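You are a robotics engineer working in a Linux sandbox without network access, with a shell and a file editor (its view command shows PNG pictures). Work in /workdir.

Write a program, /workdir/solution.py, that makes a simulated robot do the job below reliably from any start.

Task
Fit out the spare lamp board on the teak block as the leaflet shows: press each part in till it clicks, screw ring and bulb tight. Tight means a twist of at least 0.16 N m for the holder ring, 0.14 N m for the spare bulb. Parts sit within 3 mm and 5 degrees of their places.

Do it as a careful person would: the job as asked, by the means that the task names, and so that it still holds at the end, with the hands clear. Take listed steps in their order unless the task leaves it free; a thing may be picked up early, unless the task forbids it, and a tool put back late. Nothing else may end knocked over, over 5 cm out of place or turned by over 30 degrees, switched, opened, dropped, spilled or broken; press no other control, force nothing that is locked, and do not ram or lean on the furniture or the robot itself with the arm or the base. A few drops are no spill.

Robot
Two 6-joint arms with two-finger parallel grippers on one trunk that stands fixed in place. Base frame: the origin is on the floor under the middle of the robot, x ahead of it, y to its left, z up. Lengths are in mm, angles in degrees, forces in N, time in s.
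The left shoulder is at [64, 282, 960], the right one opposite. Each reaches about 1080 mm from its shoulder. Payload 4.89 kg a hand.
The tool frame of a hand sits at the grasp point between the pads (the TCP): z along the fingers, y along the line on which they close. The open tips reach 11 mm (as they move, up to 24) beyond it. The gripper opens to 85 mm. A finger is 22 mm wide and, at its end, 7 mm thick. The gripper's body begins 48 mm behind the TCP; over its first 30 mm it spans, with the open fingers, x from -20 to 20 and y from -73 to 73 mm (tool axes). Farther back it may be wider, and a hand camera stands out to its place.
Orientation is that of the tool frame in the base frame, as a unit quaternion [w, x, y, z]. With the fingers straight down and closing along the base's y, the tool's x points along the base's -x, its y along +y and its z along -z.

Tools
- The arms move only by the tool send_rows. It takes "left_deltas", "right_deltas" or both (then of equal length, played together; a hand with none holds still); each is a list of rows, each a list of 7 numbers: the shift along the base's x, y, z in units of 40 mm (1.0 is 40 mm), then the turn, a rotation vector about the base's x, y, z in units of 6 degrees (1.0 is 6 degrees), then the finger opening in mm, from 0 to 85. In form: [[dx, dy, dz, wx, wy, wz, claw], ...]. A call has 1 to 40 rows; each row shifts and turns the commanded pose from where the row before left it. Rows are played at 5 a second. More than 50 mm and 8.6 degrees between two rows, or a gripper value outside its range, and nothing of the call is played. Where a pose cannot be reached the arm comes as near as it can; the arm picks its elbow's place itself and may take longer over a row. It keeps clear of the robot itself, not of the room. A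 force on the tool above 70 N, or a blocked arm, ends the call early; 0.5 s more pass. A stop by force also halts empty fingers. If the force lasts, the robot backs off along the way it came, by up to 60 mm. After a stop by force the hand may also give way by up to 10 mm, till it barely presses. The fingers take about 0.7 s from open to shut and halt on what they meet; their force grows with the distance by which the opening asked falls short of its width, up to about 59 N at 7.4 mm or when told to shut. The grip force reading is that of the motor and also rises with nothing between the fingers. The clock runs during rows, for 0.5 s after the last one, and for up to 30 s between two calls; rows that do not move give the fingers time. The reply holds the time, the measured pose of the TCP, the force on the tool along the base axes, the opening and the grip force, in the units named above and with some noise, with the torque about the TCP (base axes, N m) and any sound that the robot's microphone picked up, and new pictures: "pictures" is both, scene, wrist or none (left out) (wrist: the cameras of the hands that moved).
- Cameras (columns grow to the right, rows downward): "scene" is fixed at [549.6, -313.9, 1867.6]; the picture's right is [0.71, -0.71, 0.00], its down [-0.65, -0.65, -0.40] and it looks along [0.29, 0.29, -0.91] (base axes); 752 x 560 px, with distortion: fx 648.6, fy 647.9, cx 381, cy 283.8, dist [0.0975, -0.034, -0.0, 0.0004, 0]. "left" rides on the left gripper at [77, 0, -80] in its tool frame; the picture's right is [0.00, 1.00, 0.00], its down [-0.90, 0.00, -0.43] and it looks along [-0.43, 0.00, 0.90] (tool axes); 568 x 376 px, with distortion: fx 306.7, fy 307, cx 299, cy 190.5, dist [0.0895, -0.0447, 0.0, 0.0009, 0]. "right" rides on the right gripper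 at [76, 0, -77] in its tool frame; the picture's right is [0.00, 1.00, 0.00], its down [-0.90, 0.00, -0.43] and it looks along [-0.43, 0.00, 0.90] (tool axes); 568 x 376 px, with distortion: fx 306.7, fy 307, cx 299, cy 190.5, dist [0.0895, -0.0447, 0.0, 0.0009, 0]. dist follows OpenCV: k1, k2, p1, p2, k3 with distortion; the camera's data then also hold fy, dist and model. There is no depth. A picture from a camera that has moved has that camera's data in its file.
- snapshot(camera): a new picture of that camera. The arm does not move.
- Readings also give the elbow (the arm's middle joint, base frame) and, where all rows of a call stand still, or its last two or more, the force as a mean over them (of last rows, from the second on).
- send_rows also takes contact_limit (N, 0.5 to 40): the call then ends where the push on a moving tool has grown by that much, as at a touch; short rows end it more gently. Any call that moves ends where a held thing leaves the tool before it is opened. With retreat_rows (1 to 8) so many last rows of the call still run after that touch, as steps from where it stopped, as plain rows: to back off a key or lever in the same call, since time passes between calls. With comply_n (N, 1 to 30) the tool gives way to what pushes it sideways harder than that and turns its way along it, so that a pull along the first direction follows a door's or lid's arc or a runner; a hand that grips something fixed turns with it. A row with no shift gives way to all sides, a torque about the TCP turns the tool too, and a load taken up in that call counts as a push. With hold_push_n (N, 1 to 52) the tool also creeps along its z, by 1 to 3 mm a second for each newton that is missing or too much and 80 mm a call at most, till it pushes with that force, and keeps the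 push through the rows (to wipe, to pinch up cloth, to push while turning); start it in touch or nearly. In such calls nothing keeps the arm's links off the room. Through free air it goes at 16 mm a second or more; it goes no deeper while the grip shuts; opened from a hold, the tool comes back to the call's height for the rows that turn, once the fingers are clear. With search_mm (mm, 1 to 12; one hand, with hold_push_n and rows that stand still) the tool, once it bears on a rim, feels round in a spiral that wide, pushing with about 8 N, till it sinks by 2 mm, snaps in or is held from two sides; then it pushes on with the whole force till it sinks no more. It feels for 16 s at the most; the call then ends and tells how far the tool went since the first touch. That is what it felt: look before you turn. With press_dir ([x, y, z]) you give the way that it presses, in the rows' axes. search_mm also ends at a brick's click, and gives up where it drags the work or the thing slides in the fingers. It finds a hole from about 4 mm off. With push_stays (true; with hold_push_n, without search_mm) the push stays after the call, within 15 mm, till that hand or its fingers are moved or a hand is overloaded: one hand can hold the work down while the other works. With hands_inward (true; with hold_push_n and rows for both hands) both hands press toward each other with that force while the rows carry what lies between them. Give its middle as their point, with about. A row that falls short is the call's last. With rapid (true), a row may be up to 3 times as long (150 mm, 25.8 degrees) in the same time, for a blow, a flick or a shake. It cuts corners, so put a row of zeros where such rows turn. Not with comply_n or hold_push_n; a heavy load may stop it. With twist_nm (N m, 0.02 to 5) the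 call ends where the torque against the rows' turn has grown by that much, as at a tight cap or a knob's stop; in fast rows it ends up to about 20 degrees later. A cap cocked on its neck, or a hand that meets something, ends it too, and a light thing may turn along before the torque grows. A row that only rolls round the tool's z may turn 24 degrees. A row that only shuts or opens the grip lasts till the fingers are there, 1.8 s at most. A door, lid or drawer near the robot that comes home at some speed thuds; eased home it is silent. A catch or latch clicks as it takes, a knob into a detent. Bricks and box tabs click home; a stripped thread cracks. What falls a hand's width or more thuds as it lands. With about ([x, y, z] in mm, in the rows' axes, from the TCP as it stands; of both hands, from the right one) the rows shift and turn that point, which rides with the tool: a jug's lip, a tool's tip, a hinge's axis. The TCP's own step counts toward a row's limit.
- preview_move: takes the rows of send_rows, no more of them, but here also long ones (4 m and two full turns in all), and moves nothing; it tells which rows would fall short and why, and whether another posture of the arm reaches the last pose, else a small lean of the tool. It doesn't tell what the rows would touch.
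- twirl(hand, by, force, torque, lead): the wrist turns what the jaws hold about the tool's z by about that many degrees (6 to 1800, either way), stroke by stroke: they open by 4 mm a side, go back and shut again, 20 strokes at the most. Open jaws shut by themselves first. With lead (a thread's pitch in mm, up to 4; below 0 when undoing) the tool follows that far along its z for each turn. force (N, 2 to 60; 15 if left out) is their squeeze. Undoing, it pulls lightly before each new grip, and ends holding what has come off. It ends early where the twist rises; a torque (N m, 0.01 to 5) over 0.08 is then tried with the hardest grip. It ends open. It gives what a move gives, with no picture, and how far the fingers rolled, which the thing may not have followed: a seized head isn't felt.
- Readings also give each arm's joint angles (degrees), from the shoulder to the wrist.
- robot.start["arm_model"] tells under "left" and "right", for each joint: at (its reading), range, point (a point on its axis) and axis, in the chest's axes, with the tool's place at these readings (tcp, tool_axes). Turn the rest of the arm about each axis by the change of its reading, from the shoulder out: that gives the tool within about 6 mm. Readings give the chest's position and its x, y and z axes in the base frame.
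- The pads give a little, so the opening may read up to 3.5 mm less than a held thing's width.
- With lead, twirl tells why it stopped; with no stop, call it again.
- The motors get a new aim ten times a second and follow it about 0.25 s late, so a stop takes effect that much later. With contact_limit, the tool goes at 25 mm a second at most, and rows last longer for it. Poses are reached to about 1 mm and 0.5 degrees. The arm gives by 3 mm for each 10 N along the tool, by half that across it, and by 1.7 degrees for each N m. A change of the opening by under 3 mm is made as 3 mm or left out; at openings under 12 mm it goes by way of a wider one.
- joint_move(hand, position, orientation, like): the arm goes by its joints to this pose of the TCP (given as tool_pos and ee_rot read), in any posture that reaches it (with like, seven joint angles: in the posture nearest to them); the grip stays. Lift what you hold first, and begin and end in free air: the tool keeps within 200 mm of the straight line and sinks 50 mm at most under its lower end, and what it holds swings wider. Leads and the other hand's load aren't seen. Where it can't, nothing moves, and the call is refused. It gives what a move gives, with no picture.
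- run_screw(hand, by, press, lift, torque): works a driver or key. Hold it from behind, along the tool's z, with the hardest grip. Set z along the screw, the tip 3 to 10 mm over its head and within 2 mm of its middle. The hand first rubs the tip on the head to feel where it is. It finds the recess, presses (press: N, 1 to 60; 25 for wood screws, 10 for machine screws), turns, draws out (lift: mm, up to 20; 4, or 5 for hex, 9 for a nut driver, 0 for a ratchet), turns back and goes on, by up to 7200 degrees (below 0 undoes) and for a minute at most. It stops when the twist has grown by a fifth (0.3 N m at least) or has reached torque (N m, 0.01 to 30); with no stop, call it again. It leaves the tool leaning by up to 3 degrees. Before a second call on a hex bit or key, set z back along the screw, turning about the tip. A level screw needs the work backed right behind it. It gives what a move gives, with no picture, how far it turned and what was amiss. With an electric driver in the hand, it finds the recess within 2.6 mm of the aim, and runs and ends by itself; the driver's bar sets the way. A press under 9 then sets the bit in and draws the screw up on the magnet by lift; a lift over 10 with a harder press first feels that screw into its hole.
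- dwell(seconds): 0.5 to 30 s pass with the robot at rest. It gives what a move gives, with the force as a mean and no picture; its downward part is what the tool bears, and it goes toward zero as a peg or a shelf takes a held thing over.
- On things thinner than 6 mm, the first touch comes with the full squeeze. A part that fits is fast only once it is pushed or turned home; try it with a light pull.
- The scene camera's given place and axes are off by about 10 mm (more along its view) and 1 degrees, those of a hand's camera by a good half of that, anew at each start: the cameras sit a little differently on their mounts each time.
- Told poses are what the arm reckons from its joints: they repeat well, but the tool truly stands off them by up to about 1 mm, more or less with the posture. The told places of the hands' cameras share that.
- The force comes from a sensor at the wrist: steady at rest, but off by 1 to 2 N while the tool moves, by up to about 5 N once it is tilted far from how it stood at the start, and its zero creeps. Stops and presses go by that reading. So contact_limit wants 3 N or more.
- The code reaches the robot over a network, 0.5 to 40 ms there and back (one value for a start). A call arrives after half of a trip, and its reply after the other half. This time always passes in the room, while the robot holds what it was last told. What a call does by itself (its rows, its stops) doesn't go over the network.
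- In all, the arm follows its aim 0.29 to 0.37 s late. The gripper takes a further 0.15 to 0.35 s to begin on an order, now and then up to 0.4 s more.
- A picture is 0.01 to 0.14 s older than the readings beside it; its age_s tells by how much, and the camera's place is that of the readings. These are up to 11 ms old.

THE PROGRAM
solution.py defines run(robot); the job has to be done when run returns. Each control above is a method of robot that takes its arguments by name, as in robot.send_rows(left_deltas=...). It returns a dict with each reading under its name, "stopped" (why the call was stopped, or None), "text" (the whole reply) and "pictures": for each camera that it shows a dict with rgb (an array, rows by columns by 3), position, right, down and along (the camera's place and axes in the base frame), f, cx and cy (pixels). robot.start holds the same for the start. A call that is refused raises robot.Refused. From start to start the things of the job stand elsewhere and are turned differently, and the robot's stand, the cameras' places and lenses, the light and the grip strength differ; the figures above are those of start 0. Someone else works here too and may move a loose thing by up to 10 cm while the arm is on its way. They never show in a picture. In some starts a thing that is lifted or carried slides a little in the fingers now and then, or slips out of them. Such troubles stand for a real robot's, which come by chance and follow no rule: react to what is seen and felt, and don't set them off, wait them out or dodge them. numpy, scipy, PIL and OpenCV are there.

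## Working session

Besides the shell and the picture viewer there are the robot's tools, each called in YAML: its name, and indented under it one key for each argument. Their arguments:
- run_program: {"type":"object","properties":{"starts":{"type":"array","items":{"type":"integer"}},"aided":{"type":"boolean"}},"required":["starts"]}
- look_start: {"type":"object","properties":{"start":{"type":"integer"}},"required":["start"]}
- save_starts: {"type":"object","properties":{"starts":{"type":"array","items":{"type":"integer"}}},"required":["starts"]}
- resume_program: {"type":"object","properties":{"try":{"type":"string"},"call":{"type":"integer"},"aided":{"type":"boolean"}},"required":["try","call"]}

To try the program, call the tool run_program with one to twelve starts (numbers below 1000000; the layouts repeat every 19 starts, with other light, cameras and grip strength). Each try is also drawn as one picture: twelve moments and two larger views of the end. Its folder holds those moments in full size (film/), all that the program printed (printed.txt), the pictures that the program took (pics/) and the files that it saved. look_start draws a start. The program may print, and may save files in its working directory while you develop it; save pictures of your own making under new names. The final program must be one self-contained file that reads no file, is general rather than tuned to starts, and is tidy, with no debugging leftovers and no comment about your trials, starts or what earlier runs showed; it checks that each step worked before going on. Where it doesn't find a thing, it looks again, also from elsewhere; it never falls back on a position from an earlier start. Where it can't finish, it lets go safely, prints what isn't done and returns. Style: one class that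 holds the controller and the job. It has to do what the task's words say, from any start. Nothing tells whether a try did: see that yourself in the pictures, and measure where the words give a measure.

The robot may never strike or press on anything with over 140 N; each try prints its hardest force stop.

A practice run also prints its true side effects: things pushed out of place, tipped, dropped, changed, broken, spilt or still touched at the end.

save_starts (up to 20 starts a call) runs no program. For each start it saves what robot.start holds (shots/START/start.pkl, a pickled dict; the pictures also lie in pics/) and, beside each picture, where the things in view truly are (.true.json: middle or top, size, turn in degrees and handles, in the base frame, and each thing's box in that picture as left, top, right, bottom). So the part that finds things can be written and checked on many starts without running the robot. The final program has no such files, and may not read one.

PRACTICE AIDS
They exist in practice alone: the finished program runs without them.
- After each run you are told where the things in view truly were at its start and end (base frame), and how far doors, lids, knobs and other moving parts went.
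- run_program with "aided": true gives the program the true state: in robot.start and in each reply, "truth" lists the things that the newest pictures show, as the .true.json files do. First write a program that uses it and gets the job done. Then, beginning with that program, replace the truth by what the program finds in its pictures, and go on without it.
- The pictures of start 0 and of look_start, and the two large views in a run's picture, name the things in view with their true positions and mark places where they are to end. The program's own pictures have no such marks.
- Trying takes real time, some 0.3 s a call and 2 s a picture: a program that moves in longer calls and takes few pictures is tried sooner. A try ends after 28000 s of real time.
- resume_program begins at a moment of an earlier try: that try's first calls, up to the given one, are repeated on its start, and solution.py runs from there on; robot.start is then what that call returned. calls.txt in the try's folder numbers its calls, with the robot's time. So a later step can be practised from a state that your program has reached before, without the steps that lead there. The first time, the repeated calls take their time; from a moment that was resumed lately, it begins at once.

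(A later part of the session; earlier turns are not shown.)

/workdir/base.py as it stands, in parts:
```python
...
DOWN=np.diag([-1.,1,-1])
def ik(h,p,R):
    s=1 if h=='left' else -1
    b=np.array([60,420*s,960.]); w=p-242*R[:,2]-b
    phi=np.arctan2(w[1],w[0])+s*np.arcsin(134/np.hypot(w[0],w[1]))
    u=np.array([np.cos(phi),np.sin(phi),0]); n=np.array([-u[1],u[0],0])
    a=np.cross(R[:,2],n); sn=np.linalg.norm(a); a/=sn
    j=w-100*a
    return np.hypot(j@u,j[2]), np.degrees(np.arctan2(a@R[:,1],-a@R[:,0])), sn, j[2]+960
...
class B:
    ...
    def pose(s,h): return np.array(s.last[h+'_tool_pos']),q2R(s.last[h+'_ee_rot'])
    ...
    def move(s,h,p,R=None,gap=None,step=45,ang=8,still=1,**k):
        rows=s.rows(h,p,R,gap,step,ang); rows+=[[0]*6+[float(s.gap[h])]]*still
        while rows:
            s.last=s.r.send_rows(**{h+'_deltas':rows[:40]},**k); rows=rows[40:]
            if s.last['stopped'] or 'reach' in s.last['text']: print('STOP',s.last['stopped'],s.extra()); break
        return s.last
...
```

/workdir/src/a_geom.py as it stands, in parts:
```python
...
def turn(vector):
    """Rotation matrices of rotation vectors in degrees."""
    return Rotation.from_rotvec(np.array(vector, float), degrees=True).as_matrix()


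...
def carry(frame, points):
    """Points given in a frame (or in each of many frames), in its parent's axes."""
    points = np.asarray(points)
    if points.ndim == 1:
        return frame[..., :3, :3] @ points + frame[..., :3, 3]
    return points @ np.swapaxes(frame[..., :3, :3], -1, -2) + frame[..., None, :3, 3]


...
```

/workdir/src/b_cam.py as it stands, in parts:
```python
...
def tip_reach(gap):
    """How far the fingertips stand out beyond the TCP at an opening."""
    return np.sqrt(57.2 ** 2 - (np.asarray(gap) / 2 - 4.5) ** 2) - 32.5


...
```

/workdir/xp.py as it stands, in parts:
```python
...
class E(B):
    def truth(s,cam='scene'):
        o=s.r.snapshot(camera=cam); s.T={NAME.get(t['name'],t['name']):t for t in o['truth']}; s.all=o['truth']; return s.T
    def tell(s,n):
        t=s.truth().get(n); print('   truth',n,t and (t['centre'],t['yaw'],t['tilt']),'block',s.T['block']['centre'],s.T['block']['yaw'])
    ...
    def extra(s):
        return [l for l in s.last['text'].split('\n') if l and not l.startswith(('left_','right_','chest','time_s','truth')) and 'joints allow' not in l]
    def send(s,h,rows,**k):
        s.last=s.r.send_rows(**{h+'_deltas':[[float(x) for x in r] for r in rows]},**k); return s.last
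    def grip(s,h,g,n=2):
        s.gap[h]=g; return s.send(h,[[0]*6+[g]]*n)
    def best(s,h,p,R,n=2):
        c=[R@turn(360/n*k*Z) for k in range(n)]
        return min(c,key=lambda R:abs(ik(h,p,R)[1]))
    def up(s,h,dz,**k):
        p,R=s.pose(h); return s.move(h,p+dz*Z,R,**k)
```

```bash
cd /workdir; cut -c1-330 runs/005_start5/printed.txt | head -36
```

```text
dict_keys(['stopped', 'text', 'time_s', 'left_tool_pos', 'left_ee_rot', 'left_wrist_force', 'left_wrist_torque', 'left_finger_gap', 'left_gripper_force', 'left_joint angles', 'left_elbow', 'right_tool_pos', 'right_ee_rot', 'right_wrist_force', 'right_wrist_torque', 'right_finger_gap', 'right_gripper_force', 'right_joint angles',
at socket t4 [ 694.9 -238.7  808.2] F [0.1, -0.2, 0.7] M [0.03, 0.02, 0.01] gap 68.5 0.1 None []
gripped t6 [ 694.9 -238.7  808.5] F [0.0, 0.1, 0.9] M [0.01, 0.01, 0.02] gap 48.0 59.0 None []
lifted t8 [ 695.4 -238.7  907.8] F [0.0, 0.1, -0.8] M [0.0, 0.0, -0.01] gap 48.0 58.9 None []
   truth socket ([696.0, -239.0, 884.0], -86.0, 0) block [712.0, 21.0, 778.0] -43.0
above [751.22 -68.9  839.27] t13 [751.  -68.5 839.4] F [0.0, 0.0, 0.6] M [0.01, 0.01, 0.0] gap 48.0 59.8 None []
   truth socket ([751.0, -68.0, 816.0], -43.0, 0) block [712.0, 21.0, 778.0] -43.0
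step t14 [751.1 -68.5 837.1] F [0.2, -0.3, 0.7] M [0.05, 0.03, 0.01] gap 48.0 58.4 None []
step t15 [751.1 -68.8 835.1] F [-0.1, -0.2, 0.7] M [0.04, -0.01, 0.01] gap 48.0 59.4 None []
step t17 [750.9 -68.4 833.1] F [-0.2, -0.5, 0.3] M [0.03, -0.01, 0.01] gap 48.0 59.4 None []
step t18 [750.9 -68.5 831. ] F [-0.2, -0.2, 0.2] M [0.02, -0.02, 0.02] gap 48.0 59.5 None []
step t19 [751.1 -68.6 828.7] F [-0.1, -0.2, 0.4] M [0.03, 0.0, 0.01] gap 48.0 59.6 None []
step t20 [751.2 -68.6 826.8] F [-0.4, 0.0, 0.0] M [0.01, -0.06, 0.01] gap 48.0 59.1 None []
step t22 [751.1 -68.7 825. ] F [-0.3, 0.2, 0.3] M [-0.01, -0.03, 0.01] gap 48.0 59.2 None []
step t23 [750.9 -68.6 822.7] F [0.1, -0.5, -0.1] M [0.01, 0.07, 0.01] gap 48.0 59.1 None []
step t24 [750.9 -68.9 821.6] F [-0.1, 0.0, 2.2] M [0.0, -0.04, 0.01] gap 48.0 59.6 None []
step t25 [750.9 -68.9 821.6] F [-0.6, -0.4, 4.5] M [-0.01, -0.05, 0.02] gap 48.0 58.8 None []
step t27 [751.  -69.  821.5] F [-1.7, -1.0, 8.5] M [-0.01, -0.01, 0.02] gap 48.0 59.8 None []
step t28 [751.1 -69.  821.5] F [-3.1, -1.7, 12.3] M [0.0, -0.01, 0.01] gap 48.0 60.2 None []
step t29 [751.1 -69.  821.4] F [-4.4, -2.0, 16.4] M [-0.02, 0.01, 0.01] gap 48.0 59.0 None []
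step t30 [751.2 -69.  821.4] F [-5.3, -2.5, 20.5] M [-0.02, 0.08, 0.01] gap 48.0 59.9 None []
   truth socket ([751.0, -69.0, 798.0], -43.0, 0) block [712.0, 21.0, 778.0] -43.0
search t47 [757.1 -68.7 821.6] F [-1.2, 7.7, 7.4] M [0.04, -0.02, 0.05] gap 48.0 59.4 None ['the right tool went since the first touch: [5.8, 0.1, 0.1]']
   truth socket ([757.0, -68.0, 798.0], -43.0, 0) block [717.0, 22.0, 778.0] -42.0
open t50 [757.  -68.5 821.7] F [-0.1, 0.2, -0.2] M [-0.03, 0.0, 0.0] gap 65.6 0.1 None []
   truth socket ([757.0, -68.0, 798.0], -43.0, 0) block [717.0, 22.0, 778.0] -42.0
at holder t55 [ 778.  -251.7  813.7] F [-0.2, -0.2, 0.9] M [0.04, -0.03, 0.02] gap 56.3 0.1 None []
gripped t57 [ 778.  -251.5  813.8] F [0.0, -0.3, 0.6] M [0.07, 0.01, 0.0] gap 35.5 61.1 None []
lifted t58 [ 778.6 -251.5  914. ] F [0.0, -0.1, -0.7] M [0.02, -0.01, -0.01] gap 35.5 60.3 None []
   truth holder ([779.0, -251.0, 890.0], 66.0, 0) block [717.0, 22.0, 778.0] -42.0
above [765.51  24.92 845.08] t64 [765.8  25.1 845.1] F [0.1, 0.0, 0.2] M [0.01, 0.04, 0.01] gap 35.5 60.8 None []
   truth holder ([766.0, 25.0, 821.0], 113.0, 0) block [717.0, 22.0, 778.0] -42.0
search t68 [767.7  26.  829.9] F [-3.6, -2.8, 4.0] M [0.04, 0.07, 0.01] gap 35.5 61.0 stopped in row 3 (right hand): it sank and bears again, or is held from two sides; the commanded pose is now the measured one ['the right tool went since the first touch: [2.1, 0.9, -12.0]', 'heard: snap', 'stopped in row 3 (right hand): it san
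   truth holder ([768.0, 26.0, 806.0], 114.0, 0) block [717.0, 22.0, 778.0] -42.0
open t70 [767.7  26.  829.9] F [0.0, -0.2, 0.2] M [0.05, 0.01, 0.01] gap 55.0 0.0 None []
   truth holder ([768.0, 26.0, 806.0], 114.0, 0) block [717.0, 22.0, 778.0] -42.0
```

```bash
cd /workdir; tail -5 runs/005_start5/calls.txt | cut -c1-200; cat >> xp.py <<'E'
    def st(s,h,tag=''):
        l=s.last; ex=[e for e in s.extra() if not e.startswith('stopped')]
        print(tag,'t%.0f'%l['time_s'],l[h+'_tool_pos'],'F',l[h+'_wrist_force'],'Mz',l[h+'_wrist_torque'][2],'g',l[h+'_finger_gap'],(l['stopped'] or '')[:90],ex or '')
    def blk(s):
        T=s.truth(); return pose(np.array(T['block']['centre'])+18*Z,turn(T['block']['yaw']*Z))
    def pick(b,h,n,w,tip,yaw=None,g=0):
        t=b.truth()[n]; c=np.array(t['centre']); foot=t['foot_top_z'][0]
        p=np.r_[c[:2],foot+tip+tip_reach(w)]
        R=turn((t['yaw']+90 if yaw is None else yaw)*Z)@DOWN; R=b.best(h,p,R)
        b.move(h,p+90*Z,R,gap=min(w+20,85)); b.move(h,p,R,step=20)
        b.grip(h,g); b.st(h,'gripped '+n); b.up(h,100)
        return tip+tip_reach(w)
    def put(b,h,n,off,xy,z0,dx=(0,0),yaw=90):
        blk=b.blk()
        p=carry(blk,np.r_[xy,z0+off+3.])+np.r_[dx,0]; R=b.best(h,p,blk[:3,:3]@turn(yaw*Z)@DOWN)
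        b.move(h,p+70*Z,R); b.move(h,p,R,step=20,still=2); b.move(h,p,R,still=2); b.st(h,'above '+n)
    def steps(b,h,n,d,fmax):
        out=[]
        for i in range(n):
            b.send(h,[[0,0,-d/40,0,0,0,b.gap[h]]]+[[0]*6+[b.gap[h]]]*1); f=b.last[h+'_wrist_force'][2]
            out.append(f"{b.last[h+'_tool_pos'][2]}:{f}"+''.join(e for e in b.extra() if 'heard' in e))
            if f>fmax or b.last['stopped']: break
        print('  steps',' '.join(out))
E
cat > solution.py <<'E'
import sys; sys.path.insert(0,'/workdir')
from xp import *
def run(robot):
    b=E(robot); T=b.truth(); h='right'
    p,R=b.pose(h); c=np.array(T['socket']['centre'])
    b.move(h,np.r_[c[:2],900],R,gap=0); b.move(h,np.r_[c[:2],815+24.5+4],R,step=20)
    b.steps(h,25,2,52); b.tell('socket'); b.up(h,80)
    c=np.array(b.T['ring']['centre']); p=np.r_[c[:2],c[2]-9+3+tip_reach(46)]
    b.move(h,p+70*Z,R,gap=60); b.move(h,p,R,step=20); b.tell('ring')
    for by in (90,90,180,720):
        b.last=robot.twirl(hand=h,by=by,force=20,torque=0.25,lead=3); b.st(h,'twirl'); b.tell('ring'); b.tell('holder')
    b.gap[h]=70; b.up(h,140)
    off=b.pick(h,'bulb',54,60,yaw=0); b.tell('bulb'); b.put(h,'bulb',off,(35,38),32); b.tell('bulb')
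    b.steps(h,20,2,6); b.tell('bulb')
    for by in (90,90,180,720):
        b.last=robot.twirl(hand=h,by=by,force=20,torque=0.2,lead=3); b.st(h,'twirl'); b.tell('bulb')
    b.gap[h]=85; b.up(h,100); b.tell('bulb')
E
```

```text
60 89.3 s snapshot
61 112.9 s twirl
62 112.9 s snapshot
63 114.2 s send_rows
64 114.2 s snapshot
```

resume_program:
  try: "005_start5"
  call: 64
  aided: true

```text
start 5: the program ran to its end; ended at 361 s after 68 calls; force stops 0; side effects: none; picture: runs/006_start5/film.png
truly, at the start (base frame, mm): teak switch block middle [712.0, 21.0, 778.0], turned -43.0 degrees; switch insert middle [620.0, 378.0, 780.0], turned 46.0 degrees; switch insert middle [648.0, 304.0, 780.0], turned -125.0 degrees; switch insert middle [734.0, 521.0, 772.0], turned -95.0 degrees; fan regulator middle [723.0, 271.0, 786.0], turned -75.0 degrees; regulator cap middle [596.0, 500.0, 769.0], turned 82.0 degrees; fuse base middle [714.0, 426.0, 783.0], turned 13.0 degrees; fuse carrier middle [744.0, 354.0, 779.0], turned 8.0 degrees; pilot lens middle [689.0, 196.0, 779.0], turned -79.0 degrees; socket insert middle [695.0, -239.0, 785.0], turned -86.0 degrees; two pin adaptor middle [589.0, -295.0, 782.0], turned -49.0 degrees; batten holder middle [778.0, -252.0, 790.0], turned 66.0 degrees; holder ring middle [669.0, -349.0, 777.0], turned -118.0 degrees; spare bulb middle [758.0, -341.0, 818.0], turned -101.0 degrees; switch parts board middle [670.0, 325.0, 770.0], turned -90.0 degrees; lamp parts board middle [698.0, -281.0, 773.0], turned -101.0 degrees
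truly, at the end (base frame, mm): teak switch block middle [717.0, 21.0, 778.0], turned -43.0 degrees; switch insert middle [620.0, 378.0, 780.0], turned 46.0 degrees; switch insert middle [648.0, 304.0, 780.0], turned -125.0 degrees; switch insert middle [734.0, 521.0, 772.0], turned -95.0 degrees; fan regulator middle [723.0, 271.0, 786.0], turned -75.0 degrees; regulator cap middle [596.0, 500.0, 769.0], turned 82.0 degrees; fuse base middle [714.0, 426.0, 783.0], turned 13.0 degrees; fuse carrier middle [744.0, 354.0, 779.0], turned 8.0 degrees; pilot lens middle [689.0, 196.0, 779.0], turned -79.0 degrees; socket insert middle [757.0, -69.0, 797.0], turned -43.0 degrees; two pin adaptor middle [589.0, -295.0, 782.0], turned -49.0 degrees; batten holder middle [769.0, 25.0, 806.0], turned 114.0 degrees; holder ring middle [769.0, 25.0, 813.0], turned 158.0 degrees; spare bulb middle [769.0, 25.0, 858.0], turned -52.0 degrees; lamp board leaflet middle [988.0, -56.0, 893.0], turned -94.0 degrees; switch parts board middle [670.0, 325.0, 770.0], turned -90.0 degrees
17.0, 21.0, 778.0] -43.0
twirl t148 [767.3, 24.9, 834.0] F [0.2, 0.0, 0.4] Mz 0.0 g 67.2  ['fingers rolled: 90.0', 'strokes: 2']
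   truth ring ([769.0, 25.0, 819.0], 64.0, 0) block [717.0, 21.0, 778.0] -43.0
   truth holder ([769.0, 25.0, 806.0], 113.0, 0) block [717.0, 21.0, 778.0] -43.0
twirl t156 [768.5, 25.4, 833.7] F [0.0, 0.3, 0.2] Mz 0.0 g 67.2  ['fingers rolled: 90.0', 'strokes: 2']
   truth ring ([768.0, 25.0, 818.0], -27.0, 0) block [717.0, 21.0, 778.0] -43.0
   truth holder ([768.0, 25.0, 806.0], 113.0, 0) block [717.0, 21.0, 778.0] -43.0
twirl t174 [767.6, 24.4, 833.2] F [0.5, 0.6, 0.1] Mz 0.0 g 67.2  ['fingers rolled: 180.0', 'strokes: 2']
   truth ring ([768.0, 25.0, 817.0], 153.0, 0) block [717.0, 21.0, 778.0] -43.0
   truth holder ([768.0, 25.0, 806.0], 113.0, 0) block [717.0, 21.0, 778.0] -43.0
twirl t239 [768.5, 24.7, 830.2] F [0.4, 0.2, 0.0] Mz 0.02 g 67.2 the twist at the wrist rose to the torque asked for ['fingers rolled: 665.0', 'strokes: 6']
   truth ring ([768.0, 25.0, 813.0], 157.0, 0) block [717.0, 21.0, 778.0] -43.0
   truth holder ([768.0, 25.0, 806.0], 113.0, 0) block [717.0, 21.0, 778.0] -43.0
gripped bulb t247 [758.3, -340.3, 848.5] F [0.1, -0.3, 0.4] Mz 0.02 g 52.8  
   truth bulb ([758.0, -340.0, 918.0], -101.0, 0) block [717.0, 21.0, 778.0] -43.0
above bulb t255 [768.4, 25.0, 910.6] F [0.2, -0.1, 0.3] Mz 0.02 g 52.8  
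   truth bulb ([768.0, 25.0, 880.0], -54.0, 0) block [717.0, 21.0, 778.0] -43.0
  steps 908.8:0.1 906.9:0.0 904.7:0.0 903.0:0.1 900.6:0.4 899.5:2.9 899.5:5.0 899.5:8.5
   truth bulb ([768.0, 25.0, 869.0], -54.0, 0) block [717.0, 21.0, 778.0] -43.0
twirl t271 [768.6, 24.6, 894.7] F [0.4, 0.3, 0.3] Mz 0.0 g 65.6  ['fingers rolled: 90.0', 'strokes: 2']
   truth bulb ([769.0, 25.0, 868.0], -144.0, 0) block [717.0, 21.0, 778.0] -43.0
twirl t279 [768.5, 24.6, 894.2] F [0.2, -0.3, -0.1] Mz 0.02 g 65.3  ['fingers rolled: 90.0', 'strokes: 2']
   truth bulb ([769.0, 25.0, 867.0], 126.0, 0) block [717.0, 21.0, 778.0] -43.0
twirl t297 [769.0, 25.1, 893.7] F [0.5, 0.0, 0.2] Mz 0.01 g 65.3  ['fingers rolled: 180.0', 'strokes: 2']
   truth bulb ([769.0, 25.0, 866.0], -54.0, 0) block [717.0, 21.0, 778.0] -43.0
twirl t360 [768.9, 24.8, 887.8] F [0.1, -0.6, -0.2] Mz 0.01 g 65.9 the twist at the wrist rose to the torque asked for ['fingers rolled: 665.0', 'strokes: 6']
   truth bulb ([769.0, 25.0, 858.0], -52.0, 0) block [717.0, 21.0, 778.0] -43.0
   truth bulb ([769.0, 25.0, 858.0], -52.0, 0) block [717.0, 21.0, 778.0] -43.0
```

```bash
cd /workdir; cut -c1-700 runs/006_start5/printed.txt | head -6
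```

```text
  steps 841.6:1.0 839.6:1.0 839.1:4.1 839.1:6.7 838.9:10.5 838.9:13.9 838.8:18.3 838.8:21.7 838.7:25.5 838.7:29.6 838.6:32.8 837.7:35.1heard: snap 837.7:39.1 837.6:43.1 837.6:46.8 837.6:50.7 837.6:54.5
   truth socket ([757.0, -69.0, 797.0], -43.0, 0) block [717.0, 21.0, 778.0] -43.0
   truth ring ([769.0, 25.0, 819.0], 154.0, 0) block [717.0, 21.0, 778.0] -43.0
twirl t148 [767.3, 24.9, 834.0] F [0.2, 0.0, 0.4] Mz 0.0 g 67.2  ['fingers rolled: 90.0', 'strokes: 2']
   truth ring ([769.0, 25.0, 819.0], 64.0, 0) block [717.0, 21.0, 778.0] -43.0
   truth holder ([769.0, 25.0, 806.0], 113.0, 0) block [717.0, 21.0, 778.0] -43.0
```

View /workdir/runs/006_start5/film.png

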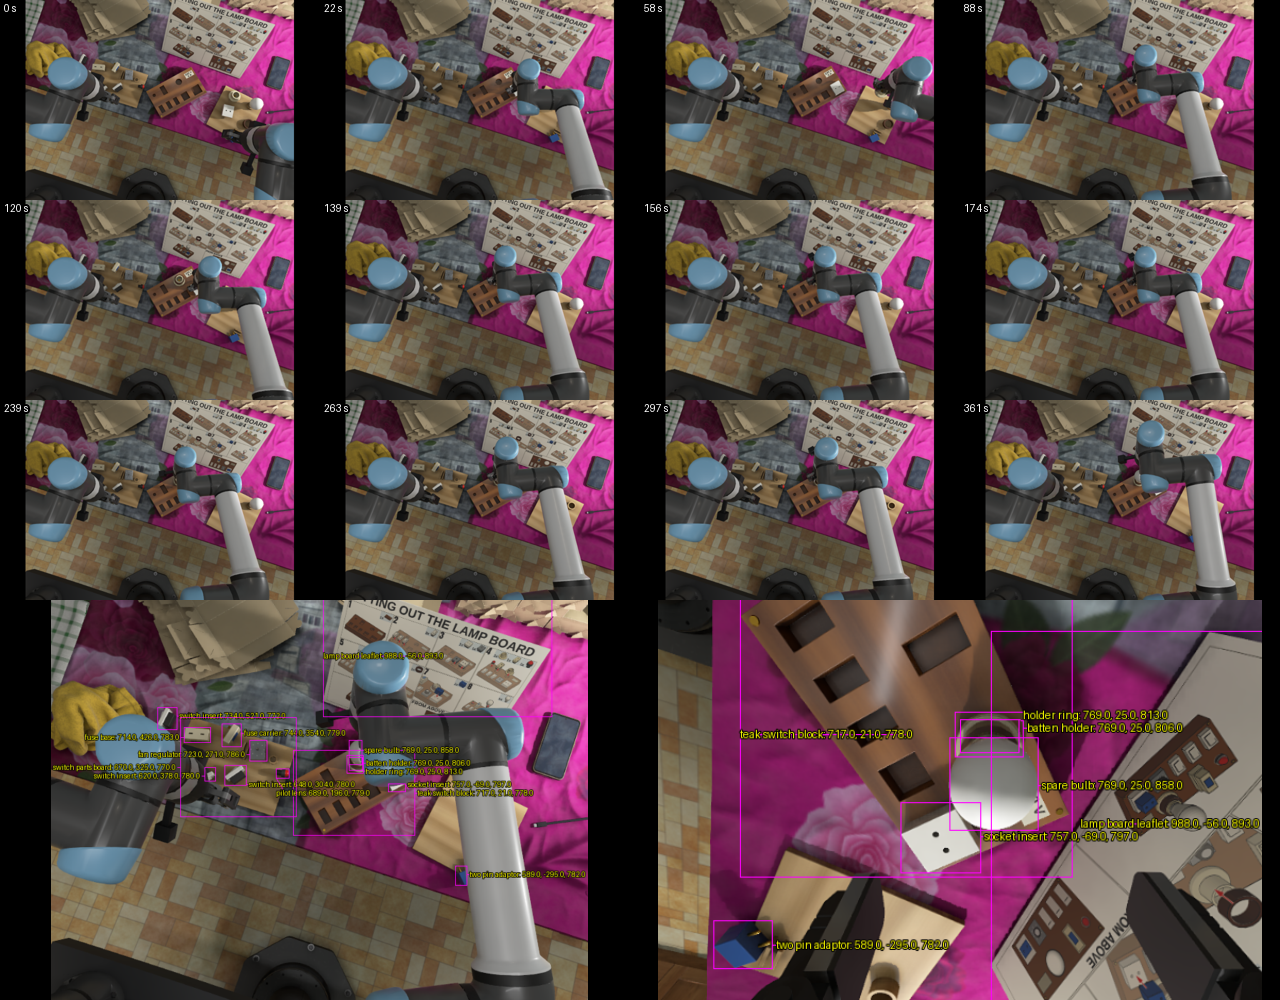

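```bash
cd /workdir
cat > solution.py <<'E'
import sys; sys.path.insert(0,'/workdir')
from xp import *
def press(b,h,n,gap,top):
    p,R=b.pose(h); b.up(h,40); c=np.array(b.truth()[n]['centre']) if n in b.truth() else p
    b.move(h,np.r_[c[:2],p[2]+40],R,gap=gap,still=5); b.move(h,np.r_[c[:2],top+tip_reach(gap)+4],R,step=20)
    b.last=b.send(h,[[0]*6+[gap]]*20,hold_push_n=50); b.st(h,'pressed'); b.up(h,80); b.tell(n)
def ins(b,h,n,w,tip,xy,z0,depth):
    off=b.pick(h,n,w,tip); b.put(h,n,off,xy,z0)
    b.send(h,[[0,0,-(depth+6)/40/8,0,0,0,0]]*8,contact_limit=5); b.st(h,'down')
    if b.last[h+'_tool_pos'][2]>796+z0+off-3:
        b.send(h,[[0]*7]*3,hold_push_n=10,search_mm=3); b.st(h,'search')
    b.grip(h,w+12); b.tell(n)
def run(robot):
    b=E(robot); T=b.truth(); h='left'
    b.move('right',[400,-520,1050],DOWN)
    if T['block']['yaw']==-90:
        ins(b,h,'regulator',38,18,(27,-39),0,16); press(b,h,'regulator',14,809)
        ins(b,h,'fuse base',28,18,(-50,38),0,16); press(b,h,'fuse base',0,812)
        ins(b,h,'cap',24,4,(27,-39),21,9); press(b,h,'cap',0,828)
        ins(b,h,'carrier',22,16,(-50,38),15,10); press(b,h,'carrier',0,832)
    else:
        t=[t for t in b.all if t['name']=='switch insert' and t['tilt']==0][0]; c=np.array(t['centre'])
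        p=np.r_[c[:2],t['foot_top_z'][0]+18+tip_reach(24)]; R=turn(t['yaw']*Z)@turn(90*Z)@DOWN
        R=b.best(h,p,R); rel=turn(-t['yaw']*Z)@R
        b.move(h,p+90*Z,R,gap=44); b.move(h,p,R,step=20); b.grip(h,0); b.up(h,100)
        blk=b.blk(); p=carry(blk,np.r_[-103,-39,18+tip_reach(24)+3]); R=blk[:3,:3]@turn(180*Z)@rel; print(ik(h,p,R))
        b.move(h,p+70*Z,R); b.move(h,p,R,step=20,still=2); b.move(h,p,R,still=2); b.st(h,'above')
        b.steps(h,40,2,52); b.grip(h,40); b.up(h,80); b.truth(); print([(t['centre'],t['yaw']) for t in b.all if t['name']=='switch insert'])
        b.move(h,[400,520,1050],DOWN); h='right'
        off=b.pick(h,'holder',36,23,yaw=0); b.put(h,'holder',off,(35,38),0)
        b.send(h,[[0]*7]*3,hold_push_n=48,search_mm=4); b.st(h,'search'); b.grip(h,55); b.up(h,80)
        off=b.pick(h,'ring',46,4,yaw=0); b.put(h,'ring',off,(35,38),32)
        b.send(h,[[0,0,-24/40/8,0,0,0,0]]*8,contact_limit=5); b.st(h,'down')
        if b.last[h+'_tool_pos'][2]>796+32+off-3:
            b.send(h,[[0]*7]*3,hold_push_n=6,search_mm=3); b.st(h,'search')
        for tq in (.2,.3,.45,.6,.9):
            b.last=robot.twirl(hand=h,by=1500 if tq==.2 else 60,force=20,torque=tq,lead=2); b.st(h,'twirl %s'%tq); b.tell('ring')
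        b.gap[h]=70; b.up(h,140)
E
```

```text
(no output)
```

run_program:
  starts: [16,14]
  aided: true

```text
start 16: the program ran to its end; ended at 112 s after 82 calls; force stops 0; side effects: none; picture: runs/007_start16/film.png
truly, at the start (base frame, mm): teak switch block middle [787.0, -83.0, 778.0], turned -90.0 degrees; switch insert middle [612.0, 279.0, 780.0], turned 96.0 degrees; switch insert middle [604.0, 417.0, 772.0], turned 28.0 degrees; switch insert middle [686.0, 399.0, 772.0], turned -113.0 degrees; fan regulator middle [600.0, 137.0, 786.0], turned 22.0 degrees; regulator cap middle [773.0, 419.0, 769.0], turned -25.0 degrees; fuse base middle [750.0, 262.0, 783.0], turned -117.0 degrees; fuse carrier middle [723.0, 196.0, 784.0], turned -87.0 degrees; pilot lens middle [754.0, 105.0, 779.0], turned -77.0 degrees; socket insert middle [602.0, -339.0, 785.0], turned -163.0 degrees; two pin adaptor middle [658.0, -266.0, 781.0], turned 143.0 degrees; batten holder middle [772.0, -337.0, 790.0], turned 48.0 degrees; holder ring middle [685.0, -430.0, 777.0], turned 77.0 degrees; spare bulb middle [793.0, -465.0, 789.0], turned -1.0 degrees; switch parts board middle [677.0, 214.0, 770.0], turned -87.0 degrees; lamp parts board middle [700.0, -370.0, 773.0], turned -90.0 degrees
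truly, at the end (base frame, mm): teak switch block middle [787.0, -84.0, 778.0], turned -90.0 degrees; switch insert middle [612.0, 279.0, 780.0], turned 96.0 degrees; switch insert middle [604.0, 417.0, 772.0], turned 28.0 degrees; switch insert middle [686.0, 399.0, 772.0], turned -113.0 degrees; fan regulator middle [748.0, -111.0, 799.0], turned 90.0 degrees; regulator cap middle [748.0, -111.0, 816.0], turned -90.0 degrees; fuse base middle [825.0, -34.0, 796.0], turned -90.0 degrees; fuse carrier middle [826.0, -34.0, 816.0], turned -90.0 degrees; pilot lens middle [759.0, 106.0, 779.0], turned 7.0 degrees; socket insert middle [602.0, -339.0, 785.0], turned -163.0 degrees; two pin adaptor middle [658.0, -266.0, 781.0], turned 143.0 degrees; batten holder middle [772.0, -337.0, 790.0], turned 48.0 degrees; holder ring middle [685.0, -430.0, 777.0], turned 77.0 degrees; spare bulb middle [793.0, -465.0, 789.0], turned -1.0 degrees; lamp board leaflet middle [992.0, -127.0, 893.0], turned -92.0 degrees; switch parts board middle [677.0, 214.0, 770.0], turned -87.0 degrees
truly, parts that move: near front hook tab turns from 90 (shut) to 0 (open) degrees: 36 at the start, -0 to 36 on the way, 36 at the end; tuck flap turns from 90 (shut) to 0 (open) degrees: 0 at the start, 0 to 0 on the way, 0 at the end; far lid corner tab turns from 90 (shut) to 0 (open) degrees: 0 at the start, 0 to 0 on the way, 0 at the end; far lid corner tab turns from 90 (shut) to 0 (open) degrees: 0 at the start, 0 to 0 on the way, 0 at the end; far lid corner tab turns from 90 (shut) to 0 (open) degrees: -0 at the start, -0 to -0 on the way, -0 at the end; near end wall turns from 90 (shut) to 0 (open) degrees: -0 at the start, -0 to -0 on the way, -0 at the end
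gripped regulator t9 [599.7, 136.8, 808.9] F [0.1, -0.5, 1.5] Mz 0.01 g 37.9  
above regulator t16 [748.2, -110.0, 839.9] F [-0.7, -0.3, 0.3] Mz 0.01 g 37.9  
down t19 [749.1, -109.9, 825.0] F [1.2, 0.2, 1.6] Mz 0.0 g 37.9 stopped in row 8 (left hand): the force on the tool changed by as much as was asked; the c 
   truth regulator ([748.0, -111.0, 800.0], 90.0, 0) block [787.0, -83.0, 778.0] -90.0
pressed t29 [747.9, -111.5, 830.7] F [-8.5, 5.3, 49.6] Mz 0.04 g 14.4  ['heard: snap']
   truth regulator ([748.0, -111.0, 799.0], 90.0, 0) block [787.0, -83.0, 778.0] -90.0
gripped fuse base t36 [750.2, 262.1, 810.2] F [0.1, -0.3, 0.4] Mz 0.01 g 28.0  
above fuse base t43 [824.6, -32.4, 839.9] F [-0.8, 0.0, 0.1] Mz 0.0 g 28.0  
down t46 [825.0, -32.5, 825.4] F [-0.3, -0.7, 1.2] Mz 0.03 g 28.0 stopped in row 8 (left hand): the force on the tool changed by as much as was asked; the c 
   truth fuse base ([824.0, -33.0, 797.0], -90.0, 0) block [787.0, -83.0, 778.0] -90.0
pressed t56 [823.9, -32.3, 834.2] F [-11.4, 6.1, 50.6] Mz 0.0 g 0.0  ['heard: snap']
   truth fuse base ([825.0, -33.0, 796.0], -90.0, 0) block [787.0, -83.0, 778.0] -90.0
gripped cap t64 [773.2, 419.3, 788.4] F [0.1, -0.1, 0.1] Mz 0.02 g 24.8  
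above cap t72 [747.5, -109.9, 847.3] F [-0.3, 0.1, 0.9] Mz 0.0 g 24.8  
down t74 [748.1, -109.9, 836.8] F [-0.9, -0.6, 1.0] Mz 0.02 g 24.8 stopped in row 8 (left hand): the force on the tool changed by as much as was asked; the c 
   truth cap ([748.0, -110.0, 818.0], -90.0, 0) block [787.0, -83.0, 778.0] -90.0
pressed t84 [748.8, -109.2, 848.3] F [-9.0, 4.2, 50.0] Mz 0.01 g 0.0  ['heard: snap']
   truth cap ([748.0, -111.0, 816.0], -90.0, 0) block [787.0, -83.0, 778.0] -90.0
gripped carrier t91 [723.1, 195.7, 809.4] F [-0.3, 0.2, 0.5] Mz 0.01 g 22.0  
above carrier t98 [825.4, -32.8, 854.8] F [0.0, 1.2, -0.1] Mz 0.01 g 22.0  
down t100 [825.7, -32.7, 847.6] F [0.0, -0.1, 0.8] Mz 0.09 g 22.0 stopped in row 7 (left hand): the force on the tool changed by as much as was asked; the c 
   truth carrier ([826.0, -34.0, 823.0], -90.0, 0) block [787.0, -84.0, 778.0] -90.0
pressed t111 [826.1, -34.3, 853.1] F [-7.8, 3.6, 50.4] Mz 0.03 g 0.0  ['heard: snap']
   truth carrier ([826.0, -34.0, 816.0], -90.0, 0) block [787.0, -84.0, 778.0] -90.0

start 14: the program ran to its end; ended at 233 s after 71 calls; force stops 0; side effects: none; picture: runs/007_start14/film.png
truly, at the start (base frame, mm): teak switch block middle [753.0, -126.0, 778.0], turned 0.0 degrees; switch insert middle [634.0, 309.0, 780.0], turned 101.0 degrees; switch insert middle [823.0, 421.0, 772.0], turned -33.0 degrees; switch insert middle [676.0, 195.0, 784.0], turned -90.0 degrees; fan regulator middle [648.0, 138.0, 786.0], turned -146.0 degrees; regulator cap middle [632.0, 396.0, 769.0], turned -10.0 degrees; fuse base middle [712.0, 406.0, 775.0], turned -156.0 degrees; fuse carrier middle [767.0, 275.0, 779.0], turned -101.0 degrees; pilot lens middle [770.0, 153.0, 779.0], turned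 65.0 degrees; socket insert middle [630.0, -263.0, 782.0], turned 72.0 degrees; two pin adaptor middle [639.0, -403.0, 782.0], turned 77.0 degrees; batten holder middle [785.0, -278.0, 790.0], turned -118.0 degrees; holder ring middle [746.0, -435.0, 777.0], turned 123.0 degrees; spare bulb middle [834.0, -326.0, 791.0], turned 86.0 degrees; switch parts board middle [721.0, 210.0, 770.0], turned -90.0 degrees; lamp parts board middle [750.0, -362.0, 773.0], turned -90.0 degrees
truly, at the end (base frame, mm): teak switch block middle [754.0, -125.0, 778.0], turned -1.0 degrees; switch insert middle [634.0, 309.0, 780.0], turned 101.0 degrees; switch insert middle [823.0, 421.0, 772.0], turned -33.0 degrees; switch insert middle [651.0, -163.0, 796.0], turned 179.0 degrees; fan regulator middle [648.0, 138.0, 786.0], turned -146.0 degrees; regulator cap middle [632.0, 396.0, 769.0], turned -10.0 degrees; fuse base middle [712.0, 406.0, 775.0], turned -156.0 degrees; fuse carrier middle [767.0, 275.0, 779.0], turned -90.0 degrees; pilot lens middle [775.0, 151.0, 779.0], turned -18.0 degrees; socket insert middle [630.0, -263.0, 782.0], turned 72.0 degrees; two pin adaptor middle [639.0, -403.0, 782.0], turned 77.0 degrees; batten holder middle [790.0, -88.0, 807.0], turned 42.0 degrees; holder ring middle [790.0, -88.0, 820.0], turned -77.0 degrees; spare bulb middle [834.0, -326.0, 791.0], turned 86.0 degrees; lamp board leaflet middle [1041.0, -123.0, 893.0], turned -95.0 degrees; lamp parts board middle [750.0, -362.0, 773.0], turned -90.0 degrees
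truly, parts that move: near front hook tab turns from 90 (shut) to 0 (open) degrees: 36 at the start, 36 to 36 on the way, 36 at the end; tuck flap turns from 90 (shut) to 0 (open) degrees: 0 at the start, 0 to 0 on the way, 0 at the end
(np.float64(730.446809476466), np.float64(54.52495588700466), np.float64(1.0), np.float64(1083.2061725035292))
above t16 [650.2, -164.7, 841.4] F [0.5, 0.5, 0.3] Mz 0.0 g 24.0  
  steps 840.0:1.4 837.1:-0.1 835.1:0.2 833.2:0.1 831.1:0.1 828.9:0.1 827.2:0.6 827.0:2.8 826.9:7.0 826.8:10.1 826.8:14.1 826.4:17.2 825.4:20.1heard: snap 825.4:23.6 825.4:27.4 825.4:31.0 825.4:34.7 825.4:38.4 825.4:42.3 825.3:45.8 825.2:49.2 823.3:49.0 822.0:49.6 821.2:52.5
[([634.0, 309.0, 780.0], 101.0), ([823.0, 421.0, 772.0], -33.0), ([650.0, -165.0, 796.0], -180.0)]
gripped holder t56 [784.3, -278.8, 814.0] F [0.1, 0.1, 0.6] Mz -0.01 g 36.0  
above holder t64 [788.4, -89.0, 845.1] F [0.7, 0.1, -0.1] Mz 0.0 g 36.0  
search t82 [788.9, -89.0, 831.2] F [4.3, 5.6, 8.0] Mz -0.01 g 36.0  ['the right tool went since the first touch: [0.5, -0.4, 0.0]']
gripped ring t93 [746.4, -434.5, 794.3] F [0.1, -0.1, 0.2] Mz -0.01 g 46.8  
above ring t100 [789.7, -87.7, 856.4] F [0.3, 0.2, 0.2] Mz 0.02 g 46.8  
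down t103 [789.7, -87.7, 837.7] F [0.8, 0.1, 1.1] Mz -0.01 g 46.8 stopped in row 8 (right hand): the force on the tool changed by as much as was asked; the  
twirl 0.2 t172 [789.4, -87.0, 839.5] F [0.3, 0.2, 0.2] Mz 0.01 g 69.5  ['fingers rolled: 1130.0', 'strokes: 7']
   truth ring ([789.0, -87.0, 820.0], 163.0, 0) block [754.0, -125.0, 778.0] -1.0
twirl 0.3 t186 [789.6, -87.2, 839.7] F [0.3, 0.4, -0.2] Mz -0.01 g 68.5  ['fingers rolled: 60.0', 'strokes: 1']
   truth ring ([789.0, -88.0, 820.0], 102.0, 0) block [754.0, -125.0, 778.0] -1.0
twirl 0.45 t201 [789.4, -87.8, 840.2] F [-0.2, 0.0, 0.0] Mz -0.01 g 68.5  ['fingers rolled: 60.0', 'strokes: 1']
   truth ring ([789.0, -88.0, 820.0], 43.0, 0) block [754.0, -125.0, 778.0] -1.0
twirl 0.6 t216 [789.8, -87.7, 840.3] F [0.1, 0.4, 0.4] Mz 0.01 g 69.5  ['fingers rolled: 60.0', 'strokes: 1']
   truth ring ([790.0, -88.0, 820.0], -17.0, 0) block [754.0, -125.0, 778.0] -1.0
twirl 0.9 t231 [789.7, -87.8, 840.5] F [1.1, -0.1, 0.0] Mz -0.01 g 69.5  ['fingers rolled: 60.0', 'strokes: 1']
   truth ring ([790.0, -88.0, 820.0], -77.0, 0) block [754.0, -125.0, 778.0] -1.0
```

```bash
cd /workdir
grep twirl runs/006_start5/calls.txt; cat > solution.py <<'E'
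import sys; sys.path.insert(0,'/workdir')
from xp import *
def run(robot):
    b=E(robot); T=b.truth(); h='right'
    n='bulb' if T.get('bulb',{'centre':[0,0,0]})['centre'][2]>850 else 'ring'
    if n=='bulb': b.gap[h]=66; b.up(h,-100,step=20)
    print(b.last[h+'_joint angles'])
    b.send(h,[[0,0,0,0,0,4,b.last[h+'_finger_gap']]]*3); b.grip(h,0); b.tell(n); out=[]
    for i in range(40):
        b.send(h,[[0,0,0,0,0,-2/6,0],[0]*7]); out.append(f"{b.last[h+'_wrist_torque'][2]}"+''.join(b.extra()))
        if i%10==9: print(' '.join(out)); out=[]; b.tell(n); b.tell('holder')
E
```

```text
61 112.9 s twirl
90 147.7 s twirl
93 156.0 s twirl
96 174.4 s twirl
99 238.7 s twirl
123 271.0 s twirl
125 279.3 s twirl
127 297.1 s twirl
129 359.6 s twirl
```

resume_program:
  try: "006_start5"
  call: 99
  aided: true

```text
start 5: the program ran to its end; ended at 284 s after 52 calls; force stops 0; side effects: sb ring is still touched; picture: runs/008_start5/film.png
truly, at the start (base frame, mm): teak switch block middle [712.0, 21.0, 778.0], turned -43.0 degrees; switch insert middle [620.0, 378.0, 780.0], turned 46.0 degrees; switch insert middle [648.0, 304.0, 780.0], turned -125.0 degrees; switch insert middle [734.0, 521.0, 772.0], turned -95.0 degrees; fan regulator middle [723.0, 271.0, 786.0], turned -75.0 degrees; regulator cap middle [596.0, 500.0, 769.0], turned 82.0 degrees; fuse base middle [714.0, 426.0, 783.0], turned 13.0 degrees; fuse carrier middle [744.0, 354.0, 779.0], turned 8.0 degrees; pilot lens middle [689.0, 196.0, 779.0], turned -79.0 degrees; socket insert middle [695.0, -239.0, 785.0], turned -86.0 degrees; two pin adaptor middle [589.0, -295.0, 782.0], turned -49.0 degrees; batten holder middle [778.0, -252.0, 790.0], turned 66.0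 degrees; holder ring middle [669.0, -349.0, 777.0], turned -118.0 degrees; spare bulb middle [758.0, -341.0, 818.0], turned -101.0 degrees; switch parts board middle [670.0, 325.0, 770.0], turned -90.0 degrees; lamp parts board middle [698.0, -281.0, 773.0], turned -101.0 degrees
truly, at the end (base frame, mm): teak switch block middle [717.0, 21.0, 778.0], turned -43.0 degrees; switch insert middle [620.0, 378.0, 780.0], turned 46.0 degrees; switch insert middle [648.0, 304.0, 780.0], turned -125.0 degrees; switch insert middle [734.0, 521.0, 772.0], turned -95.0 degrees; fan regulator middle [723.0, 271.0, 786.0], turned -75.0 degrees; regulator cap middle [596.0, 500.0, 769.0], turned 82.0 degrees; fuse base middle [714.0, 426.0, 783.0], turned 13.0 degrees; fuse carrier middle [744.0, 354.0, 779.0], turned 8.0 degrees; pilot lens middle [689.0, 196.0, 779.0], turned -79.0 degrees; socket insert middle [756.0, -69.0, 797.0], turned -43.0 degrees; batten holder middle [768.0, 25.0, 806.0], turned 35.0 degrees; holder ring middle [768.0, 25.0, 813.0], turned 78.0 degrees; spare bulb middle [758.0, -341.0, 818.0], turned -101.0 degrees; lamp board leaflet middle [988.0, -56.0, 893.0], turned -94.0 degrees; switch parts board middle [670.0, 325.0, 770.0], turned -90.0 degrees; lamp parts board middle [698.0, -281.0, 773.0], turned -101.0 degrees
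[22.8, 56.2, 0.0, 52.4, 108.8, 89.8, 90.8]
   truth ring ([768.0, 25.0, 813.0], 157.0, 0) block [717.0, 21.0, 778.0] -43.0
0.11 0.11 0.11 0.13 0.12 0.13 0.12 0.12 0.13 0.11
   truth ring ([768.0, 25.0, 813.0], 138.0, 0) block [717.0, 21.0, 778.0] -43.0
   truth holder ([768.0, 25.0, 806.0], 95.0, 0) block [717.0, 21.0, 778.0] -43.0
0.13 0.13 0.13 0.12 0.12 0.12 0.12 0.12 0.13 0.12
   truth ring ([768.0, 25.0, 813.0], 118.0, 0) block [717.0, 21.0, 778.0] -43.0
   truth holder ([768.0, 25.0, 806.0], 75.0, 0) block [717.0, 21.0, 778.0] -43.0
0.15 0.12 0.11 0.15 0.11 0.12 0.11 0.12 0.13 0.11
   truth ring ([768.0, 25.0, 813.0], 98.0, 0) block [717.0, 21.0, 778.0] -43.0
   truth holder ([768.0, 25.0, 806.0], 55.0, 0) block [717.0, 21.0, 778.0] -43.0
0.14 0.13 0.12 0.12 0.12 0.12 0.11 0.13 0.12 0.13
   truth ring ([768.0, 25.0, 813.0], 78.0, 0) block [717.0, 21.0, 778.0] -43.0
   truth holder ([768.0, 25.0, 806.0], 35.0, 0) block [717.0, 21.0, 778.0] -43.0
```

resume_program:
  try: "006_start5"
  call: 132
  aided: true

```text
start 5: the program ran to its end; ended at 409 s after 53 calls; force stops 0; side effects: sb bulb is still touched; picture: runs/009_start5/film.png
truly, at the start (base frame, mm): teak switch block middle [712.0, 21.0, 778.0], turned -43.0 degrees; switch insert middle [620.0, 378.0, 780.0], turned 46.0 degrees; switch insert middle [648.0, 304.0, 780.0], turned -125.0 degrees; switch insert middle [734.0, 521.0, 772.0], turned -95.0 degrees; fan regulator middle [723.0, 271.0, 786.0], turned -75.0 degrees; regulator cap middle [596.0, 500.0, 769.0], turned 82.0 degrees; fuse base middle [714.0, 426.0, 783.0], turned 13.0 degrees; fuse carrier middle [744.0, 354.0, 779.0], turned 8.0 degrees; pilot lens middle [689.0, 196.0, 779.0], turned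 -79.0 degrees; socket insert middle [695.0, -239.0, 785.0], turned -86.0 degrees; two pin adaptor middle [589.0, -295.0, 782.0], turned -49.0 degrees; batten holder middle [778.0, -252.0, 790.0], turned 66.0 degrees; holder ring middle [669.0, -349.0, 777.0], turned -118.0 degrees; spare bulb middle [758.0, -341.0, 818.0], turned -101.0 degrees; switch parts board middle [670.0, 325.0, 770.0], turned -90.0 degrees; lamp parts board middle [698.0, -281.0, 773.0], turned -101.0 degrees
truly, at the end (base frame, mm): teak switch block middle [717.0, 21.0, 778.0], turned -43.0 degrees; switch insert middle [620.0, 378.0, 780.0], turned 46.0 degrees; switch insert middle [648.0, 304.0, 780.0], turned -125.0 degrees; switch insert middle [734.0, 521.0, 772.0], turned -95.0 degrees; fan regulator middle [723.0, 271.0, 786.0], turned -75.0 degrees; regulator cap middle [596.0, 500.0, 769.0], turned 82.0 degrees; fuse base middle [714.0, 426.0, 783.0], turned 13.0 degrees; fuse carrier middle [744.0, 354.0, 779.0], turned 8.0 degrees; pilot lens middle [689.0, 196.0, 779.0], turned -79.0 degrees; socket insert middle [757.0, -69.0, 797.0], turned -43.0 degrees; batten holder middle [769.0, 25.0, 806.0], turned 36.0 degrees; holder ring middle [769.0, 25.0, 813.0], turned 80.0 degrees; spare bulb middle [769.0, 25.0, 858.0], turned -132.0 degrees; lamp board leaflet middle [988.0, -56.0, 893.0], turned -94.0 degrees; switch parts board middle [670.0, 325.0, 770.0], turned -90.0 degrees; lamp parts board middle [698.0, -281.0, 773.0], turned -101.0 degrees
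[22.8, 54.3, 0.0, 47.0, 100.5, 89.9, 93.2]
   truth bulb ([769.0, 25.0, 858.0], -52.0, 0) block [717.0, 21.0, 778.0] -43.0
0.12 0.12 0.13 0.14 0.13 0.13 0.13 0.14 0.14 0.12
   truth bulb ([769.0, 25.0, 858.0], -72.0, 0) block [717.0, 21.0, 778.0] -43.0
   truth holder ([769.0, 25.0, 806.0], 96.0, 0) block [717.0, 21.0, 778.0] -43.0
0.12 0.13 0.14 0.13 0.12 0.13 0.12 0.13 0.13 0.12
   truth bulb ([769.0, 25.0, 858.0], -92.0, 0) block [717.0, 21.0, 778.0] -43.0
   truth holder ([769.0, 25.0, 806.0], 76.0, 0) block [717.0, 21.0, 778.0] -43.0
0.12 0.13 0.14 0.13 0.13 0.13 0.14 0.13 0.13 0.13
   truth bulb ([769.0, 25.0, 858.0], -112.0, 0) block [717.0, 21.0, 778.0] -43.0
   truth holder ([769.0, 25.0, 806.0], 56.0, 0) block [717.0, 21.0, 778.0] -43.0
0.14 0.13 0.13 0.12 0.12 0.13 0.13 0.13 0.13 0.13
   truth bulb ([769.0, 25.0, 858.0], -132.0, 0) block [717.0, 21.0, 778.0] -43.0
   truth holder ([769.0, 25.0, 806.0], 36.0, 0) block [717.0, 21.0, 778.0] -43.0
```

```bash
cd /workdir; cat > solution.py <<'E'
import sys; sys.path.insert(0,'/workdir')
from xp import *
def run(robot):
    b=E(robot); T=b.truth(); h='right'
    def yaws():
        T=b.truth(); return f"r{T['ring']['yaw']:.0f}/{T['ring']['centre'][2]:.0f} h{T['holder']['yaw']:.0f} j{b.last[h+'_joint angles'][-1]}"
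    b.last=robot.twirl(hand=h,by=600,force=20,lead=2); b.st(h,'twirl'); print(yaws())
    b.send(h,[[0,0,0,0,0,4,b.last[h+'_finger_gap']]]*7); b.grip(h,0); out=[]
    for i in range(28):
        b.send(h,[[0,0,0,0,0,-1,0]]); out.append(f"{b.last[h+'_wrist_torque'][2]}"+''.join(b.extra()))
        if i%4==3: out.append(yaws())
    print(' '.join(out))
    for tq in (.1,.15,.2,.3,.5):
        b.send(h,[[0,0,0,0,0,.03,0],[0]*7]); m0=b.last[h+'_wrist_torque'][2]
        b.send(h,[[0,0,0,0,0,-1/6,0]]*15,twist_nm=tq); print(tq,m0,b.last[h+'_wrist_torque'][2],(b.last['stopped'] or '')[:60],yaws())
    b.grip(h,66)
    for tq in (.2,.3,.5):
        b.last=robot.twirl(hand=h,by=60,force=20,torque=tq,lead=2); b.st(h,'twirl %s'%tq); print(yaws())
    b.grip(h,0); out=[]
    for i in range(12):
        b.send(h,[[0,0,0,0,0,1,0]]); out.append(f"{b.last[h+'_wrist_torque'][2]}"+''.join(b.extra()))
        if i%4==3: out.append(yaws())
    print(' '.join(out))
E
```

```text
(no output)
```

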